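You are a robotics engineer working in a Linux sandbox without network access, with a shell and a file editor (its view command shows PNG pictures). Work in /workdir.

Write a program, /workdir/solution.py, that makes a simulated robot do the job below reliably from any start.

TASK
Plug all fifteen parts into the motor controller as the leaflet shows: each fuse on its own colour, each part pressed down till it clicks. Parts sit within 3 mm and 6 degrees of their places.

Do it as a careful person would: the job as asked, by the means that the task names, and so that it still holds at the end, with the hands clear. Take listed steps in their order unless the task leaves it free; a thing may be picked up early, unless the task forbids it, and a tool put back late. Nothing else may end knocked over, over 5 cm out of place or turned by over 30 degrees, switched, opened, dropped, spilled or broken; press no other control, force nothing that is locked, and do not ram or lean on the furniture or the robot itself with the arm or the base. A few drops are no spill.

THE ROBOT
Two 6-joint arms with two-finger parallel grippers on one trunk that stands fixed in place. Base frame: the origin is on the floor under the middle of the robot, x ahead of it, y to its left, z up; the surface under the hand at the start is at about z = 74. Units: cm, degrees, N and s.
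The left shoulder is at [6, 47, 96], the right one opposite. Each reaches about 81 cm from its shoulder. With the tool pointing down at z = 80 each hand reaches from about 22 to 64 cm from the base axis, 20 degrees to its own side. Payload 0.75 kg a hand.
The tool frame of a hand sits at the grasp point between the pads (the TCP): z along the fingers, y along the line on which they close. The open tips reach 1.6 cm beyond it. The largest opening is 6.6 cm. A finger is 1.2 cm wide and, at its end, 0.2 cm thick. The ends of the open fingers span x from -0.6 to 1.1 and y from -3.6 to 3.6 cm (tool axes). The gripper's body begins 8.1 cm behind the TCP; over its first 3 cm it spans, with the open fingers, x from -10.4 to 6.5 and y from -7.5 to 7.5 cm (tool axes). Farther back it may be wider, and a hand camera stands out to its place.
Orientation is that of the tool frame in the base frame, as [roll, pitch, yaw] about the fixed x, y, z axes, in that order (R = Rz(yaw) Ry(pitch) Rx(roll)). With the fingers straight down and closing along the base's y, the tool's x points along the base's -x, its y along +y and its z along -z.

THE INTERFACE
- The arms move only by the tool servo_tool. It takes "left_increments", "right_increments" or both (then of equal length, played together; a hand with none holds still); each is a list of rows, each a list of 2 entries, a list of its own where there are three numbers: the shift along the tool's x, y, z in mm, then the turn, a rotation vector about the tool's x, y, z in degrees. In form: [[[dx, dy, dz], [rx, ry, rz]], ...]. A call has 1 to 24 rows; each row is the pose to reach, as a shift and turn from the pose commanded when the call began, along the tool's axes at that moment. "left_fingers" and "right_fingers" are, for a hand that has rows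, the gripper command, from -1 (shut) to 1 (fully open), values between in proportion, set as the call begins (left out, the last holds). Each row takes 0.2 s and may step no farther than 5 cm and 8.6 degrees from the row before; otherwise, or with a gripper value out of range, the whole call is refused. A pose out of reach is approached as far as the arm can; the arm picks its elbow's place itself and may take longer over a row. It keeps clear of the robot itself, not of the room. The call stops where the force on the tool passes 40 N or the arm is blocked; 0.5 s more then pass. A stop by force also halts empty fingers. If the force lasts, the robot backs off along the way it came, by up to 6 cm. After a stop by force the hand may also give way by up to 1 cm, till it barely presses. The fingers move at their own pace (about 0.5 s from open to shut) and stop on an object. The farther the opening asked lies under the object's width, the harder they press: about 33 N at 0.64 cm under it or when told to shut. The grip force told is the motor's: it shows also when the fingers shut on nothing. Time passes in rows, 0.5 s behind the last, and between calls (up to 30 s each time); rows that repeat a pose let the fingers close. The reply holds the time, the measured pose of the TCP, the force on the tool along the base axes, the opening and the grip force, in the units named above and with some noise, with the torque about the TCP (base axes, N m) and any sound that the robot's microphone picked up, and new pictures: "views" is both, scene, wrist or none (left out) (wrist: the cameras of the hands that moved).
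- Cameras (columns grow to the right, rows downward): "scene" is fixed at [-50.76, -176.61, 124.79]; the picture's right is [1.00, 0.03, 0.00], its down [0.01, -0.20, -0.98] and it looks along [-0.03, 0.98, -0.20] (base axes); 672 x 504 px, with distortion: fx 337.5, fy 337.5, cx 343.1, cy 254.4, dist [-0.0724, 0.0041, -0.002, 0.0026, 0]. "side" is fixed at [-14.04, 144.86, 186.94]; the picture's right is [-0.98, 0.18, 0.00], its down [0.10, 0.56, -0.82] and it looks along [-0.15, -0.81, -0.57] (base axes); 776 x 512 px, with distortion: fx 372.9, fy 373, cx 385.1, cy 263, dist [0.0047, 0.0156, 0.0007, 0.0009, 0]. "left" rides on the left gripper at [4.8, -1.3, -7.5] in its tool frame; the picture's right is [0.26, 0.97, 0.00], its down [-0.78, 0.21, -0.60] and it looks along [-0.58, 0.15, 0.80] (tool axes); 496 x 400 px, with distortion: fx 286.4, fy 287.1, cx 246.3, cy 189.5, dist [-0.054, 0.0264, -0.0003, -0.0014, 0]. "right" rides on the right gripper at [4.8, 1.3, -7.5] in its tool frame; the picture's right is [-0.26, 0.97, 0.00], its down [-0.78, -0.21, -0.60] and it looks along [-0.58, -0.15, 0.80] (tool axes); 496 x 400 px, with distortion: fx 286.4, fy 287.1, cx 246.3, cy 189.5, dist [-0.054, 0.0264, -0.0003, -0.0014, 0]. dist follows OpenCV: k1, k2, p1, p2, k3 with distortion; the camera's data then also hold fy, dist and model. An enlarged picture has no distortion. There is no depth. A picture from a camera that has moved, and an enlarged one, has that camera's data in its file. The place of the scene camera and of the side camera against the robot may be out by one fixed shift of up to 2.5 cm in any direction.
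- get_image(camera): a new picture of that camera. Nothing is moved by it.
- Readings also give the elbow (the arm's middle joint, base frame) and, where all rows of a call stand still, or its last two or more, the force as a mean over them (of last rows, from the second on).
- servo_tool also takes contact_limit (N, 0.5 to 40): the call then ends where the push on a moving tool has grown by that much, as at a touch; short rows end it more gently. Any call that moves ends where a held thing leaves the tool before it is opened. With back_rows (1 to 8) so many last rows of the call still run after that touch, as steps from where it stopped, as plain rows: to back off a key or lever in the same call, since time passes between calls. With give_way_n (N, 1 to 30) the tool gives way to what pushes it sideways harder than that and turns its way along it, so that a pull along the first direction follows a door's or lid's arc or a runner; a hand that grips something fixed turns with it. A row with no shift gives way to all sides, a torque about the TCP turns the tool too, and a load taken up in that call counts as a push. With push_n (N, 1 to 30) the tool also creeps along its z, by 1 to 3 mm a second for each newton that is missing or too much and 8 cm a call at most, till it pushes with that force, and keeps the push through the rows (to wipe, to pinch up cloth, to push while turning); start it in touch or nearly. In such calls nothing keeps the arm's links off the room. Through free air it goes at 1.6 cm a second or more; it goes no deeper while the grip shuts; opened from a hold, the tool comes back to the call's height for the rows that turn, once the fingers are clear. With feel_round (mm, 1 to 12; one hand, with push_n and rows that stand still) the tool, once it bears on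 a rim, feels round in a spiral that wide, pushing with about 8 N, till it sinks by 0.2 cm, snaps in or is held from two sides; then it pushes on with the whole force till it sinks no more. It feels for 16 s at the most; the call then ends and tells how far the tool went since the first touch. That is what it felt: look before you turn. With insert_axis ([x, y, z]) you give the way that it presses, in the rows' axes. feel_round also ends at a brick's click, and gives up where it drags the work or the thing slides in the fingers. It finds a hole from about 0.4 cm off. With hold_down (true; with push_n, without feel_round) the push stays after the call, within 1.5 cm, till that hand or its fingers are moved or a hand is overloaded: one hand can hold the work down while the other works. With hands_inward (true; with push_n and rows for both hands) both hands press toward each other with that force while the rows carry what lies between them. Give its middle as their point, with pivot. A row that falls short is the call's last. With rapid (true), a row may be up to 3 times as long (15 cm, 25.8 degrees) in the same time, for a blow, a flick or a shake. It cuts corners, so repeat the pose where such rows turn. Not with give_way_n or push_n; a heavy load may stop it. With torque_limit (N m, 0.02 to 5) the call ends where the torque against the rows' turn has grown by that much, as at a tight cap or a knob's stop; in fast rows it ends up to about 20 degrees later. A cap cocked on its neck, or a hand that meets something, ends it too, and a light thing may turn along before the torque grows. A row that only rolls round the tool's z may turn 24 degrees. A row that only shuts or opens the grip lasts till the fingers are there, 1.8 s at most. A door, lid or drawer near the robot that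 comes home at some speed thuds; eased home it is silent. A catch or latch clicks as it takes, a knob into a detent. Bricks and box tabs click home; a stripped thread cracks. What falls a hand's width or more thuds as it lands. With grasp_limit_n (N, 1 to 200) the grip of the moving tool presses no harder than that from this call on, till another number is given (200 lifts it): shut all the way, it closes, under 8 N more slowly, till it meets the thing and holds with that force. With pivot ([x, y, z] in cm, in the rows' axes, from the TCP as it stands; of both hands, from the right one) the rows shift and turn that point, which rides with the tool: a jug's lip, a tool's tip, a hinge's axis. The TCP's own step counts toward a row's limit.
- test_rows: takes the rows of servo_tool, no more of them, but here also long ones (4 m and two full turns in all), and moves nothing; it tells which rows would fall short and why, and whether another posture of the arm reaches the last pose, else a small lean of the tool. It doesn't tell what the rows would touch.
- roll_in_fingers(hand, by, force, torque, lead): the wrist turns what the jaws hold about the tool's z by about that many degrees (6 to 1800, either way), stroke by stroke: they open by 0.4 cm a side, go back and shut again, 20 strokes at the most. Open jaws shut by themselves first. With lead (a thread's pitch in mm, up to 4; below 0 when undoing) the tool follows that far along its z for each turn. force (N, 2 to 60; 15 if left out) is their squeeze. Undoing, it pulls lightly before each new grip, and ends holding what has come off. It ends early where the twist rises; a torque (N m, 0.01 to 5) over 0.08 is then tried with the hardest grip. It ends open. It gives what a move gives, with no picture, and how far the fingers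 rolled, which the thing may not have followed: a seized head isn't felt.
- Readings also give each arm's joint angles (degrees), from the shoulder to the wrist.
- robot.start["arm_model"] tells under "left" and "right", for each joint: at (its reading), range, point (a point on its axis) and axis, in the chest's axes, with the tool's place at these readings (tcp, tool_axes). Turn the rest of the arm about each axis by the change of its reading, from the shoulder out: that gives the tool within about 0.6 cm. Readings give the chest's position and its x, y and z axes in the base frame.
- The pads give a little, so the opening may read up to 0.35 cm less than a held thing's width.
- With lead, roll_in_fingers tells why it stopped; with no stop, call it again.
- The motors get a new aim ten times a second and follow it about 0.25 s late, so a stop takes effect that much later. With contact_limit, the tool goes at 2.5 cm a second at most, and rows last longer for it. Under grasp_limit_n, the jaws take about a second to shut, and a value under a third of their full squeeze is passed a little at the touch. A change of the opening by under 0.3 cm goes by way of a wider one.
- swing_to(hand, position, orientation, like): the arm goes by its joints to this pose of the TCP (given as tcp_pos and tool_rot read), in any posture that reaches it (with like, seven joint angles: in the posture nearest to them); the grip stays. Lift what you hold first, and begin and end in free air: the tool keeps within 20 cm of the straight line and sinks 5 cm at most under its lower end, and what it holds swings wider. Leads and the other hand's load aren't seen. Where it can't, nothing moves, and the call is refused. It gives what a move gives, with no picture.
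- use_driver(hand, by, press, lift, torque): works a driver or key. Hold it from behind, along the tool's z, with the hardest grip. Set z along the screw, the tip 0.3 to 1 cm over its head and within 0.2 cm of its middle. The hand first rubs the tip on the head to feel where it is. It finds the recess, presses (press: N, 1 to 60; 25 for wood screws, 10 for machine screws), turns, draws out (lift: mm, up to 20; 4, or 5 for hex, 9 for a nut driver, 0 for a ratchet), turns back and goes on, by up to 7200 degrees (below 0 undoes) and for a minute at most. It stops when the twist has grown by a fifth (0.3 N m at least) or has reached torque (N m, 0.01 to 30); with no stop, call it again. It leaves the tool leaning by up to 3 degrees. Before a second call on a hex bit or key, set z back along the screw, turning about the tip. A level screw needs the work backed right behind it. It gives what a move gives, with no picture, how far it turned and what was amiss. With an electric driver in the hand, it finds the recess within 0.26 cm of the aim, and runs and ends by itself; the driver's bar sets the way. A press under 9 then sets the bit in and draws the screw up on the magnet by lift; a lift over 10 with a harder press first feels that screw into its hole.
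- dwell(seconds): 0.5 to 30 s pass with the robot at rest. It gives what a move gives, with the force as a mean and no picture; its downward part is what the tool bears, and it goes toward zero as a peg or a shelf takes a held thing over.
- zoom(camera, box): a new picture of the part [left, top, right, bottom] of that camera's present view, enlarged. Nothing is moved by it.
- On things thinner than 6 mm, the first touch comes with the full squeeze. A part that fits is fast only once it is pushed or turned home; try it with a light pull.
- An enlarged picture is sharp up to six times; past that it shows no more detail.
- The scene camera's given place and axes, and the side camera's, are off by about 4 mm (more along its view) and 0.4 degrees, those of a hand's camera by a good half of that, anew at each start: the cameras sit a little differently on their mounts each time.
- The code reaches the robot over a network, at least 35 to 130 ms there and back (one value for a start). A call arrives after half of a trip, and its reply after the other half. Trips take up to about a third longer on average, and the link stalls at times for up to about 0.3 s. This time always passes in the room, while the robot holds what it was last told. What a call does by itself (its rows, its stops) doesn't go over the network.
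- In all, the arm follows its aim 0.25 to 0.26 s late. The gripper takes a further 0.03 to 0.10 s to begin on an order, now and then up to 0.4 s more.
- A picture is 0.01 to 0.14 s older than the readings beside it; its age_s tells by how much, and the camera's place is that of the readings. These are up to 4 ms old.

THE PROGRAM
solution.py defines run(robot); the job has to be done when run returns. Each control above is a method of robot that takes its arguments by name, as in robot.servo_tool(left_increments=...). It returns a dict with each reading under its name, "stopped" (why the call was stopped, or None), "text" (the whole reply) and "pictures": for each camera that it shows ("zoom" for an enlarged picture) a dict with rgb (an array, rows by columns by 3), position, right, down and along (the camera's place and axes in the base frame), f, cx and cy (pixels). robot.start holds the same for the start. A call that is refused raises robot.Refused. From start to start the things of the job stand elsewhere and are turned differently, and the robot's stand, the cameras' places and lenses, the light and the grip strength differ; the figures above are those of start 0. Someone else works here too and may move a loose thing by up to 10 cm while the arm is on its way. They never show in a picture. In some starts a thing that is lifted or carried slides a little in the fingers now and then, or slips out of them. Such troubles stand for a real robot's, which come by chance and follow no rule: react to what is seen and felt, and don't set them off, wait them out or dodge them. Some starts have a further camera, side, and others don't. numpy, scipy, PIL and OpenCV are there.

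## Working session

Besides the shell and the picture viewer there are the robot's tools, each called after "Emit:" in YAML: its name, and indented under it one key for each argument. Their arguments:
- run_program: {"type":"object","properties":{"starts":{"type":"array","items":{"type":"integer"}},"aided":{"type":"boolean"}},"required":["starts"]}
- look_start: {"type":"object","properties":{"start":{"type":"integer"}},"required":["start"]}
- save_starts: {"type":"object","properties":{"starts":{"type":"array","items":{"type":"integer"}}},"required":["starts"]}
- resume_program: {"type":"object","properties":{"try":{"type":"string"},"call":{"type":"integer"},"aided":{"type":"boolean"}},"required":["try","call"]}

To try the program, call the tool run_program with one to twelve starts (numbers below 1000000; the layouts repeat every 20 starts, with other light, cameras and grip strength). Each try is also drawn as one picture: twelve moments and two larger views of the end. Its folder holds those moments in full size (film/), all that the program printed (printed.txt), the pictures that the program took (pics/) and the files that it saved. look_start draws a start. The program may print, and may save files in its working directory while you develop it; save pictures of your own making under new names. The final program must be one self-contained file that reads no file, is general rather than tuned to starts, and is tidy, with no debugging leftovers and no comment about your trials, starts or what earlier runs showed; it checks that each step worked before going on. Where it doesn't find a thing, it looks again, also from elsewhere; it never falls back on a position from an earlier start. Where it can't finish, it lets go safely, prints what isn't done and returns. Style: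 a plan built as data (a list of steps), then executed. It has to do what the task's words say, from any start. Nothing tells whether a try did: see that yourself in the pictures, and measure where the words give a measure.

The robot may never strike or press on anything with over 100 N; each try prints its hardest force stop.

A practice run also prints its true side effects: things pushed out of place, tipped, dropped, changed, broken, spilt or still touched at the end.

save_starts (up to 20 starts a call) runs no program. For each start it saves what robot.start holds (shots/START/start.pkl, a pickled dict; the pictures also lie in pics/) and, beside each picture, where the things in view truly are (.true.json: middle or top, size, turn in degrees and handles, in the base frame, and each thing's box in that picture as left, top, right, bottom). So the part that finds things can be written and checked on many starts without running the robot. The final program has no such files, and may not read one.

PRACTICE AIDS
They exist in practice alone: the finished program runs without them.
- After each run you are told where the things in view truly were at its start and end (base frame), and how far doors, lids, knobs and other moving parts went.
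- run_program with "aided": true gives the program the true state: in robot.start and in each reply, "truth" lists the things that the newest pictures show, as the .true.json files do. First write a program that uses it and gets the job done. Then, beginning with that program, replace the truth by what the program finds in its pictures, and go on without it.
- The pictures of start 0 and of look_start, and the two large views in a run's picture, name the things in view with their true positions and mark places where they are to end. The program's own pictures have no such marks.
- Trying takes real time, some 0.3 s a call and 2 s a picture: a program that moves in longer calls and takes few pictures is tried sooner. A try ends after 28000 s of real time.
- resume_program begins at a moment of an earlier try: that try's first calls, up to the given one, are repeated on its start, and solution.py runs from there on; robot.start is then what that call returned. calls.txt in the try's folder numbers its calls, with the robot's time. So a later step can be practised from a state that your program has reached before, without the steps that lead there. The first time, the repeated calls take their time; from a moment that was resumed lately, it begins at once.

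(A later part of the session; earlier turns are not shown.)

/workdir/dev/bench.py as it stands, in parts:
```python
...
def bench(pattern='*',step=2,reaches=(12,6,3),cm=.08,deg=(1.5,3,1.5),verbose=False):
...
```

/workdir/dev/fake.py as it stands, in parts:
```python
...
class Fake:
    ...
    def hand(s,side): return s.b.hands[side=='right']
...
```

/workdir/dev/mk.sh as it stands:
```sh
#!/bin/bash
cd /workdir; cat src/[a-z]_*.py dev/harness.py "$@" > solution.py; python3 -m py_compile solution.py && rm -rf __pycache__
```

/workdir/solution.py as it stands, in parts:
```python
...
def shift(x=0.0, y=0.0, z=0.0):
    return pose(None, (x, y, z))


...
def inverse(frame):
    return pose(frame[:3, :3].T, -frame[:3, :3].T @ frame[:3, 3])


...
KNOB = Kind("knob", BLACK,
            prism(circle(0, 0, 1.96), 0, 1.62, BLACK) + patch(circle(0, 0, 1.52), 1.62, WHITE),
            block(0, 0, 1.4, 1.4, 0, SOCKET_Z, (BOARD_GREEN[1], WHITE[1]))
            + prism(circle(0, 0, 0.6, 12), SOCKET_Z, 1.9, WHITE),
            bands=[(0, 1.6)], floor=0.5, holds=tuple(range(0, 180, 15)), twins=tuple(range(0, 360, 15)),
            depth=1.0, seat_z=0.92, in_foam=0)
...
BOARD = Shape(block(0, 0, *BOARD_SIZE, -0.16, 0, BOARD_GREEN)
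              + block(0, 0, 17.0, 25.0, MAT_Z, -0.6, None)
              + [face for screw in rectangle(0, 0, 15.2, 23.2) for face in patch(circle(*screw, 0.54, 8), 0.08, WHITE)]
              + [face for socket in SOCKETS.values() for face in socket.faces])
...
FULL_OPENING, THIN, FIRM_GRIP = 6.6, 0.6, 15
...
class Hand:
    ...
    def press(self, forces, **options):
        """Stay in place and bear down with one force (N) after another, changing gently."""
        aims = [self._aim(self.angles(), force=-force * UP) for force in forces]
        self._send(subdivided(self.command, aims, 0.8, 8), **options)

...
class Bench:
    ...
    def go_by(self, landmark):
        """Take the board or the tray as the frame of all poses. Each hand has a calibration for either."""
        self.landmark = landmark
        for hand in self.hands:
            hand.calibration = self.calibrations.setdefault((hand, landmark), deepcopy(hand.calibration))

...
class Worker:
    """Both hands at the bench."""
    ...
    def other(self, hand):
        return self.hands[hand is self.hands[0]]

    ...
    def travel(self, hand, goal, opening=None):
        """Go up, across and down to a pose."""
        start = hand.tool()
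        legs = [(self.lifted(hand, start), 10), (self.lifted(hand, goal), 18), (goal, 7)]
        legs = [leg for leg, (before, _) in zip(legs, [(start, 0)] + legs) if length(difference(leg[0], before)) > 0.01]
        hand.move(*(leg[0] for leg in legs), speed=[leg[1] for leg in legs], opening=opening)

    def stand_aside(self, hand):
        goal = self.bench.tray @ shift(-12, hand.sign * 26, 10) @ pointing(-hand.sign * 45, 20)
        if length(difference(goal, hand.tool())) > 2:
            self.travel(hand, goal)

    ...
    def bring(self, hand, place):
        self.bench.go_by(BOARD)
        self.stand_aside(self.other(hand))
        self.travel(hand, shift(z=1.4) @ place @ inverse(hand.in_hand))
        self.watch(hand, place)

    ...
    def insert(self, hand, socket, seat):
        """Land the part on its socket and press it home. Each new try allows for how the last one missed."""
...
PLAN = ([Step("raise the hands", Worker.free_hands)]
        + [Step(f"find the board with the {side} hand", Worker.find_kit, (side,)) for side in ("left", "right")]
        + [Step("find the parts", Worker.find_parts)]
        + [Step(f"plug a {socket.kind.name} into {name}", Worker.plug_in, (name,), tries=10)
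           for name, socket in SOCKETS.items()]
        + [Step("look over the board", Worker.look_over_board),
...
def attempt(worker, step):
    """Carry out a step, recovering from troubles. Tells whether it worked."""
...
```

Emit:
run_program:
  starts: [86,93,95,67]
  aided: true

```text
start 86: the program ran to its end; ended at 207 s after 120 calls; force stops 0; side effects: none; picture: runs/055_start86/film.png
truly, at the start (base frame, cm): processor module middle [49.0, -24.3, 76.1], turned -90.0 degrees; display module middle [63.0, 24.5, 76.2], turned -90.0 degrees; terminal plug middle [63.0, -17.3, 76.5], turned -90.0 degrees; terminal plug middle [63.0, -22.6, 76.5], turned -90.0 degrees; terminal plug middle [63.0, -27.9, 76.5], turned -90.0 degrees; plug-in relay middle [49.0, 25.0, 77.3], turned -90.0 degrees; plug-in relay middle [49.0, 17.5, 77.3], turned -90.0 degrees; red fuse middle [56.0, -22.6, 76.2], turned -90.0 degrees; blue fuse middle [56.0, -27.9, 76.2], turned -90.0 degrees; yellow fuse middle [56.0, -17.3, 76.2], turned -90.0 degrees; encoder knob middle [49.0, -17.3, 76.8], turned -90.0 degrees; cup carrier middle [52.5, 59.5, 76.9], turned -90.0 degrees; cup practice board middle [56.0, 61.0, 75.5], turned -90.0 degrees; small black lid middle [47.5, 44.7, 75.8], turned -90.0 degrees; carrier handle middle [66.5, 59.5, 81.1], turned -90.0 degrees; black patch lead middle [44.8, -44.3, 74.3]
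truly, at the end (base frame, cm): processor module middle [49.0, -24.3, 76.1], turned -90.0 degrees; display module middle [63.0, 24.5, 76.2], turned -90.0 degrees; terminal plug middle [63.0, -17.3, 76.5], turned -90.0 degrees; terminal plug middle [63.0, -22.6, 76.5], turned -90.0 degrees; terminal plug middle [63.0, -27.9, 76.5], turned -90.0 degrees; plug-in relay middle [49.0, 25.0, 77.3], turned -90.0 degrees; plug-in relay middle [49.0, 17.5, 77.3], turned -90.0 degrees; red fuse middle [56.0, -22.6, 76.2], turned -90.0 degrees; blue fuse middle [56.0, -27.9, 76.2], turned -90.0 degrees; yellow fuse middle [56.0, -17.3, 76.2], turned -90.0 degrees; encoder knob middle [63.3, 17.1, 76.8], turned -87.0 degrees; encoder knob middle [49.0, -17.3, 76.8], turned -90.0 degrees; small black lid middle [58.5, 35.6, 75.8], turned -90.0 degrees; controller kit board middle [56.0, -0.5, 75.0], turned -90.0 degrees; controller main board middle [55.0, -0.5, 76.7], turned -90.0 degrees; black patch plug middle [54.9, -39.8, 74.6], turned -90.0 degrees
calls 121 real 287 cpu 7 clicks 0

start 93: the program ran to its end; ended at 204 s after 118 calls; force stops 0; side effects: none; picture: runs/055_start93/film.png
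truly, at the start (base frame, cm): processor module middle [49.0, -24.3, 76.1], turned -90.0 degrees; display module middle [63.0, 24.5, 76.2], turned -90.0 degrees; driver module middle [56.0, 26.9, 76.4], turned -90.0 degrees; driver module middle [56.0, 21.6, 76.4], turned -90.0 degrees; driver module middle [56.0, 16.3, 76.4], turned -90.0 degrees; terminal plug middle [63.0, -17.3, 76.5], turned -90.0 degrees; terminal plug middle [63.0, -22.6, 76.5], turned -90.0 degrees; terminal plug middle [63.0, -27.9, 76.5], turned -90.0 degrees; plug-in relay middle [49.0, 25.0, 77.3], turned -90.0 degrees; plug-in relay middle [49.0, 17.5, 77.3], turned -90.0 degrees; red fuse middle [56.0, -22.6, 76.2], turned -90.0 degrees; blue fuse middle [56.0, -27.9, 76.2], turned -90.0 degrees; yellow fuse middle [56.0, -17.3, 76.2], turned -90.0 degrees; encoder knob middle [63.0, 17.0, 76.8], turned -90.0 degrees; encoder knob middle [49.0, -17.3, 76.8], turned -90.0 degrees; cup carrier middle [52.5, 59.5, 76.9], turned -90.0 degrees
truly, at the end (base frame, cm): processor module middle [49.0, -24.3, 76.1], turned -90.0 degrees; display module middle [63.0, 24.5, 76.2], turned -90.0 degrees; driver module middle [56.0, 26.9, 76.4], turned -90.0 degrees; driver module middle [56.0, 21.6, 76.4], turned -90.0 degrees; driver module middle [56.0, 16.3, 76.4], turned -90.0 degrees; terminal plug middle [63.0, -17.3, 76.5], turned -90.0 degrees; terminal plug middle [63.0, -22.6, 76.5], turned -90.0 degrees; terminal plug middle [63.0, -27.9, 76.5], turned -90.0 degrees; plug-in relay middle [49.0, 25.0, 77.3], turned -90.0 degrees; plug-in relay middle [49.0, 17.5, 77.3], turned -90.0 degrees; red fuse middle [56.0, -22.6, 76.2], turned -90.0 degrees; blue fuse middle [56.0, -27.9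, 76.2], turned -90.0 degrees; yellow fuse middle [56.0, -17.3, 76.2], turned -90.0 degrees; encoder knob middle [63.1, 16.9, 76.8], turned -87.0 degrees; encoder knob middle [49.0, -17.3, 76.8], turned -90.0 degrees; small black lid middle [58.5, 35.6, 75.8], turned -90.0 degrees
calls 119 real 289 cpu 7 clicks 0

start 95: the program ran to its end; ended at 207 s after 120 calls; force stops 0; side effects: none; picture: runs/055_start95/film.png
truly, at the start (base frame, cm): processor module middle [49.0, -24.3, 76.1], turned -90.0 degrees; display module middle [63.0, 24.5, 76.2], turned -90.0 degrees; driver module middle [56.0, 26.9, 76.4], turned -90.0 degrees; driver module middle [56.0, 21.6, 76.4], turned -90.0 degrees; driver module middle [56.0, 16.3, 76.4], turned -90.0 degrees; terminal plug middle [63.0, -17.3, 76.5], turned -90.0 degrees; terminal plug middle [63.0, -22.6, 76.5], turned -90.0 degrees; terminal plug middle [63.0, -27.9, 76.5], turned -90.0 degrees; plug-in relay middle [49.0, 25.0, 77.3], turned -90.0 degrees; plug-in relay middle [49.0, 17.5, 77.3], turned -90.0 degrees; red fuse middle [56.0, -22.6, 76.2], turned -90.0 degrees; blue fuse middle [56.0, -27.9, 76.2], turned -90.0 degrees; yellow fuse middle [56.0, -17.3, 76.2], turned -90.0 degrees; encoder knob middle [63.0, 17.0, 76.8], turned -90.0 degrees; encoder knob middle [49.0, -17.3, 76.8], turned -90.0 degrees; controller main board middle [55.0, -0.5, 76.7], turned -90.0 degrees
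truly, at the end (base frame, cm): processor module middle [49.0, -24.3, 76.1], turned -90.0 degrees; display module middle [63.0, 24.5, 76.2], turned -90.0 degrees; driver module middle [56.0, 26.9, 76.4], turned -90.0 degrees; driver module middle [56.0, 21.6, 76.4], turned -90.0 degrees; driver module middle [56.0, 16.3, 76.4], turned -90.0 degrees; terminal plug middle [63.0, -17.3, 76.5], turned -90.0 degrees; terminal plug middle [63.0, -22.6, 76.5], turned -90.0 degrees; terminal plug middle [63.0, -27.9, 76.5], turned -90.0 degrees; plug-in relay middle [49.0, 25.0, 77.3], turned -90.0 degrees; plug-in relay middle [49.0, 17.5, 77.3], turned -90.0 degrees; red fuse middle [56.0, -22.6, 76.2], turned -90.0 degrees; blue fuse middle [56.0, -27.9, 76.2], turned -90.0 degrees; yellow fuse middle [56.0, -17.3, 76.2], turned -90.0 degrees; encoder knob middle [63.2, 17.0, 76.8], turned -87.0 degrees; encoder knob middle [49.0, -17.3, 76.8], turned -90.0 degrees; small black lid middle [58.5, 35.6, 75.8], turned -90.0 degrees
calls 121 real 284 cpu 7 clicks 0

start 67: the program ran to its end; ended at 202 s after 119 calls; force stops 0; side effects: none; picture: runs/055_start67/film.png
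truly, at the start (base frame, cm): processor module middle [49.0, -24.3, 76.1], turned -90.0 degrees; display module middle [63.0, 24.5, 76.2], turned -90.0 degrees; driver module middle [56.0, 26.9, 76.4], turned -90.0 degrees; driver module middle [56.0, 21.6, 76.4], turned -90.0 degrees; driver module middle [56.0, 16.3, 76.4], turned -90.0 degrees; terminal plug middle [63.0, -17.3, 76.5], turned -90.0 degrees; terminal plug middle [63.0, -22.6, 76.5], turned -90.0 degrees; terminal plug middle [63.0, -27.9, 76.5], turned -90.0 degrees; plug-in relay middle [49.0, 25.0, 77.3], turned -90.0 degrees; plug-in relay middle [49.0, 17.5, 77.3], turned -90.0 degrees; red fuse middle [56.0, -22.6, 76.2], turned -90.0 degrees; blue fuse middle [56.0, -27.9, 76.2], turned -90.0 degrees; yellow fuse middle [56.0, -17.3, 76.2], turned -90.0 degrees; encoder knob middle [63.0, 17.0, 76.8], turned -90.0 degrees; encoder knob middle [49.0, -17.3, 76.8], turned -90.0 degrees; controller main board middle [55.0, -0.5, 76.7], turned -90.0 degrees
truly, at the end (base frame, cm): processor module middle [49.0, -24.3, 76.1], turned -90.0 degrees; display module middle [63.0, 24.5, 76.2], turned -90.0 degrees; driver module middle [56.0, 26.9, 76.4], turned -90.0 degrees; driver module middle [56.0, 21.6, 76.4], turned -90.0 degrees; driver module middle [56.0, 16.3, 76.4], turned -90.0 degrees; terminal plug middle [63.0, -17.3, 76.5], turned -90.0 degrees; terminal plug middle [63.0, -22.6, 76.5], turned -90.0 degrees; terminal plug middle [63.0, -27.9, 76.5], turned -90.0 degrees; plug-in relay middle [49.0, 25.0, 77.3], turned -90.0 degrees; plug-in relay middle [49.0, 17.5, 77.3], turned -90.0 degrees; red fuse middle [56.0, -22.6, 76.2], turned -90.0 degrees; blue fuse middle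 [56.0, -27.9, 76.2], turned -90.0 degrees; yellow fuse middle [56.0, -17.3, 76.2], turned -90.0 degrees; encoder knob middle [63.0, 17.0, 76.8], turned -90.0 degrees; encoder knob middle [49.0, -17.3, 76.8], turned -90.0 degrees; small black lid middle [58.5, 35.6, 75.8], turned -90.0 degrees
calls 120 real 277 cpu 7 clicks 0
```

```bash
cd /workdir && cp /tmp/solution_048.py solution.py; grep -H "^SPIN\|== SPEED" runs/055_start*/out.txt | sed 's/runs.055_start//; s/.out.txt:/ /'
```

```text
67 31 == SPEED t 44 l 303.75 35 [ 8. 18.] -> seat [0. 0. 0.] c2
67 SPIN hard  [0. 0. 0. 0. 0.] 1.87 28.5
67 SPIN hard  [0. 0. 0. 0. 0.] 1.87 28.9
67 SPIN hard  [0. 0. 0. 0. 0.] 1.87 25.8
86 31 == SPEED t 45 l 303.75 40 [ 8. 18.] -> seat [0. 0. 0.] c2
86 SPIN hard  [0. 0. 0. 0. 0.] 1.89 30.4
86 SPIN hard  [0. 0. 0. 0. 0.] 1.89 28.0
86 SPIN hard  [0. 0. 0. 0. 0.] 1.86 30.7
93 31 == SPEED t 46 l 303.75 40 [ 8. 18.] -> seat [0. 0. 0.] c2
93 SPIN hard  [0. 0. 0. 0. 0.] 1.87 29.5
93 SPIN hard  [ 0.  1. -1.  3. -1.] 1.87 28.9
93 SPIN hard  [0. 0. 0. 2. 0.] 1.87 32.6
95 31 == SPEED t 44 l 303.75 40 [ 8. 18.] -> seat [0. 0. 0.] c2
95 SPIN hard  [0. 0. 3. 0. 1.] 1.86 27.5
95 SPIN hard  [0. 0. 0. 1. 1.] 1.86 31.9
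95 SPIN hard  [0. 0. 0. 1. 0.] 1.86 32.0
```

```bash
cd /workdir && cp /tmp/src_048/*.py src/ && python3 - <<'E'
import sys
sys.path.insert(0,'/workdir/dev'); from ed import Ed
with Ed('f') as e:
    e.rep("unusual = 2 * (self.yaw % (45 if self.kind is KNOB else 180) != 0)","unusual = 2 * (self.yaw % (60 if self.kind is KNOB else 180) != 0)")
    e.rep('''    def cost(self, place):''','''    @property
    def by_corners(self):
        return self.yaw % 90 != 0 and self.kind is not KNOB

    def cost(self, place):''')
    e.rep("hand.part.kind, hand.band, 0, 0)","hand.part.kind, hand.grasp.band, 0, 0)")
with Ed('d') as e:
    e.rep("FULL_OPENING, THIN, FIRM_GRIP = 6.6, 0.6, 15\n","FULL_OPENING, THIN = 6.6, 0.6\nLIGHT_GRIP, FIRM_GRIP, FULL_GRIP = 4, 15, 200\n")
    e.rep("self.part = self.in_hand = self.band = self.last_seen = None","self.part = self.in_hand = self.grasp = self.last_seen = None")
    e.rep("opening=0, grasp_limit_n=4)","opening=0, grasp_limit_n=LIGHT_GRIP)")
    e.rep("+ 0.4, grasp_limit_n=200)","+ 0.4, grasp_limit_n=FULL_GRIP)")
    e.rep("opening=0, grasp_limit_n=200)","opening=0, grasp_limit_n=FULL_GRIP)")
with Ed('g') as e:
    e.rep("hand.part, hand.band, hand.last_seen = part, grasp.band, part.pose","hand.part, hand.grasp, hand.last_seen = part, grasp, part.pose")
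    e.rep('''    def bring(self, hand, place):
        self.bench.go_by(BOARD)
        self.stand_aside(self.other(hand))
        self.travel(hand, shift(z=1.4) @ place @ inverse(hand.in_hand))
''','''    def bring(self, hand, place):
        """Carry the part to just above a place. By its corners it is held lightly on the way, lest it twist out."""
        self.bench.go_by(BOARD)
        self.stand_aside(self.other(hand))
        if hand.grasp.by_corners:
            hand.press([0], grasp_limit_n=LIGHT_GRIP)
        self.travel(hand, shift(z=1.4) @ place @ inverse(hand.in_hand))
        if hand.grasp.by_corners:
            hand.press([0, 0], grasp_limit_n=FULL_GRIP)
''')
E
grep -n "\.band\b" src/*.py | grep -v "self.band" ; cat src/[a-z]_*.py > solution.py; python3 -m py_compile solution.py; rm -rf __pycache__; awk 'length>120' solution.py; python3 -m pyflakes solution.py 2>&1 | head; diff /tmp/solution_048.py solution.py | grep -c '^>'; cp solution.py /tmp/solution_056.py; cp -r src /tmp/src_056
cat > dev/e23.py <<'E'
def experiment(robot):
    w=Worker(robot)
    for s in PLAN[:4]+[s for s in PLAN if s.arguments and s.arguments[0] in ('MOTOR 3','SPEED','TORQUE')]: attempt(w,s)
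E
dev/mk.sh dev/e23.py
```

```text
src/f_grasps.py:111:        super().__init__(hand, hand.part.kind, hand.grasp.band, 0, 0)
python3.13: No module named pyflakes
18
```

Emit:
run_program:
  starts: [57,95]
  aided: true

```text
start 57: the program ran to its end; ended at 233 s after 183 calls; force stops 0; side effects: none; picture: runs/056_start57/film.png
truly, at the start (base frame, cm): processor module middle [49.0, -24.3, 76.1], turned -90.0 degrees; display module middle [63.0, 24.5, 76.2], turned -90.0 degrees; terminal plug middle [63.0, -17.3, 76.5], turned -90.0 degrees; terminal plug middle [63.0, -22.6, 76.5], turned -90.0 degrees; terminal plug middle [63.0, -27.9, 76.5], turned -90.0 degrees; plug-in relay middle [49.0, 25.0, 77.3], turned -90.0 degrees; plug-in relay middle [49.0, 17.5, 77.3], turned -90.0 degrees; red fuse middle [56.0, -22.6, 76.2], turned -90.0 degrees; blue fuse middle [56.0, -27.9, 76.2], turned -90.0 degrees; yellow fuse middle [56.0, -17.3, 76.2], turned -90.0 degrees; encoder knob middle [49.0, -17.3, 76.8], turned -90.0 degrees; cup carrier middle [52.5, 59.5, 76.9], turned -90.0 degrees; cup practice board middle [56.0, 61.0, 75.5], turned -90.0 degrees; carrier handle middle [66.5, 59.5, 81.1], turned -90.0 degrees; controller main board middle [55.0, -0.5, 76.7], turned -90.0 degrees; controller kit board middle [56.0, -0.5, 75.0], turned -90.0 degrees
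truly, at the end (base frame, cm): processor module middle [49.0, -24.3, 76.1], turned -90.0 degrees; display module middle [63.0, 24.5, 76.2], turned -90.0 degrees; terminal plug middle [60.4, 0.3, 77.8], turned -90.0 degrees; terminal plug middle [63.0, -22.6, 76.5], turned -90.0 degrees; terminal plug middle [63.0, -27.9, 76.5], turned -90.0 degrees; plug-in relay middle [49.0, 25.0, 77.3], turned -90.0 degrees; plug-in relay middle [49.0, 17.5, 77.3], turned -90.0 degrees; red fuse middle [56.0, -22.6, 76.2], turned -90.0 degrees; blue fuse middle [56.0, -27.9, 76.2], turned -90.0 degrees; yellow fuse middle [56.0, -17.3, 76.2], turned -90.0 degrees; encoder knob middle [49.8, -5.4, 78.1], turned -90.0 degrees; encoder knob middle [49.7, -10.2, 78.1], turned -90.0 degrees; controller main board middle [54.8, -0.5, 76.7], turned -91.0 degrees; controller kit board middle [56.0, -0.5, 75.0], turned -90.0 degrees; black patch plug middle [54.9, -39.8, 74.6], turned -90.0 degrees; controller leaflet middle [83.2, -0.5, 87.3], turned -90.0 degrees
calls 184 real 492 cpu 25 clicks 3

start 95: the program ran to its end; ended at 238 s after 194 calls; force stops 0; side effects: none; picture: runs/056_start95/film.png
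truly, at the start (base frame, cm): processor module middle [49.0, -24.3, 76.1], turned -90.0 degrees; display module middle [63.0, 24.5, 76.2], turned -90.0 degrees; driver module middle [56.0, 26.9, 76.4], turned -90.0 degrees; driver module middle [56.0, 21.6, 76.4], turned -90.0 degrees; driver module middle [56.0, 16.3, 76.4], turned -90.0 degrees; terminal plug middle [63.0, -17.3, 76.5], turned -90.0 degrees; terminal plug middle [63.0, -22.6, 76.5], turned -90.0 degrees; terminal plug middle [63.0, -27.9, 76.5], turned -90.0 degrees; plug-in relay middle [49.0, 25.0, 77.3], turned -90.0 degrees; plug-in relay middle [49.0, 17.5, 77.3], turned -90.0 degrees; red fuse middle [56.0, -22.6, 76.2], turned -90.0 degrees; blue fuse middle [56.0, -27.9, 76.2], turned -90.0 degrees; yellow fuse middle [56.0, -17.3, 76.2], turned -90.0 degrees; encoder knob middle [63.0, 17.0, 76.8], turned -90.0 degrees; encoder knob middle [49.0, -17.3, 76.8], turned -90.0 degrees; controller main board middle [55.0, -0.5, 76.7], turned -90.0 degrees
truly, at the end (base frame, cm): processor module middle [49.0, -24.3, 76.1], turned -90.0 degrees; display module middle [63.0, 24.5, 76.2], turned -90.0 degrees; driver module middle [56.0, 26.9, 76.4], turned -90.0 degrees; driver module middle [56.0, 21.6, 76.4], turned -90.0 degrees; driver module middle [56.0, 16.3, 76.4], turned -90.0 degrees; terminal plug middle [60.2, 0.2, 77.8], turned -91.0 degrees; terminal plug middle [63.0, -22.6, 76.5], turned -90.0 degrees; terminal plug middle [63.0, -27.9, 76.5], turned -90.0 degrees; plug-in relay middle [49.0, 25.0, 77.3], turned -90.0 degrees; plug-in relay middle [49.0, 17.5, 77.3], turned -90.0 degrees; red fuse middle [56.0, -22.6, 76.2], turned -90.0 degrees; blue fuse middle [56.0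, -27.9, 76.2], turned -90.0 degrees; yellow fuse middle [56.0, -17.3, 76.2], turned -90.0 degrees; encoder knob middle [49.5, -5.4, 78.1], turned -91.0 degrees; encoder knob middle [49.4, -10.2, 78.1], turned -102.0 degrees; controller main board middle [54.6, -0.5, 76.7], turned -91.0 degrees
calls 195 real 479 cpu 26 clicks 3
```

```bash
cd /workdir && cp /tmp/solution_056.py solution.py; for s in 57 95; do grep "== \|press . 0 {'gr\| home \|While\|Error\|released" runs/056_start$s/out.txt | sed 's/went.*op/op/; s/held.*//' | cut -c1-120; done
```

```text
31 == MOTOR 3 t 49 r 0 30 [  8. -17.] -> mat [ 0.  0. 60.] c20
58  released [ 0.6  2.1  0.3  0.1  0.  -0.4]
58 == MOTOR 3 t 86 r 30 45 [-11.   0.] -> seat [0. 0. 0.] c11
69   press r 0 {'grasp_limit_n': 4} op 2.34 5.5 
71   press r 0 {'grasp_limit_n': 200} op 2.28 23.4 
96  home True  21
102  released [ 0.1 -0.4  0.9 -0.5 -1.4  0.4]
102 == SPEED t 140 l 300 40 [ 8. 18.] -> seat [0. 0. 0.] c3
133  home True  17
139  released [-0.   0.2 -0.1  0.8 -0.4 -0.3]
139 == TORQUE t 183 r 0 25 [ -6. -17.] -> seat [0. 0. 0.] c0
177  home True  17
183  released [ 0.1  0.1 -0.3 -0.  -1.7  0. ]
31 == MOTOR 3 t 44 r 0 30 [  8. -17.] -> mat [ 0.  0. 30.] c19
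57  released [ 0.5  0.7  0.6  0.1 -0.5  0.1]
57 == MOTOR 3 t 78 l -30 45 [-11.   0.] -> seat [0. 0. 0.] c11
68   press l 0 {'grasp_limit_n': 4} op 2.34 5.2 
70   press l 0 {'grasp_limit_n': 200} op 2.27 29.3 
94  home True  21
100  released [ 0.2  0.2  0.7 -0.2 -1.8  0.7]
100 == SPEED t 128 l 300 40 [ 8. 18.] -> seat [0. 0. 0.] c2
131  home True  17
137  released [ 0.   0.1 -0.1  0.3 -0.3 -0.6]
137 == TORQUE t 168 r 0 25 [ -6. -17.] -> seat [0. 0. 0.] c0
While trying to plug a knob into TORQUE: the knob is not where it was
160 == TORQUE t 203 r 0 25 [ -1. -20.] -> seat [0. 0. 0.] c0
188  home True  17
194  released [ 0.1  0.  -0.2 -0.1 -1.2  0.1]
```

```bash
cd /workdir && diff <(cat src/[a-z]_*.py) solution.py && ! grep -n "harness\|pickle\|open(" solution.py && wc -l solution.py
```

```text
2039 solution.py
```

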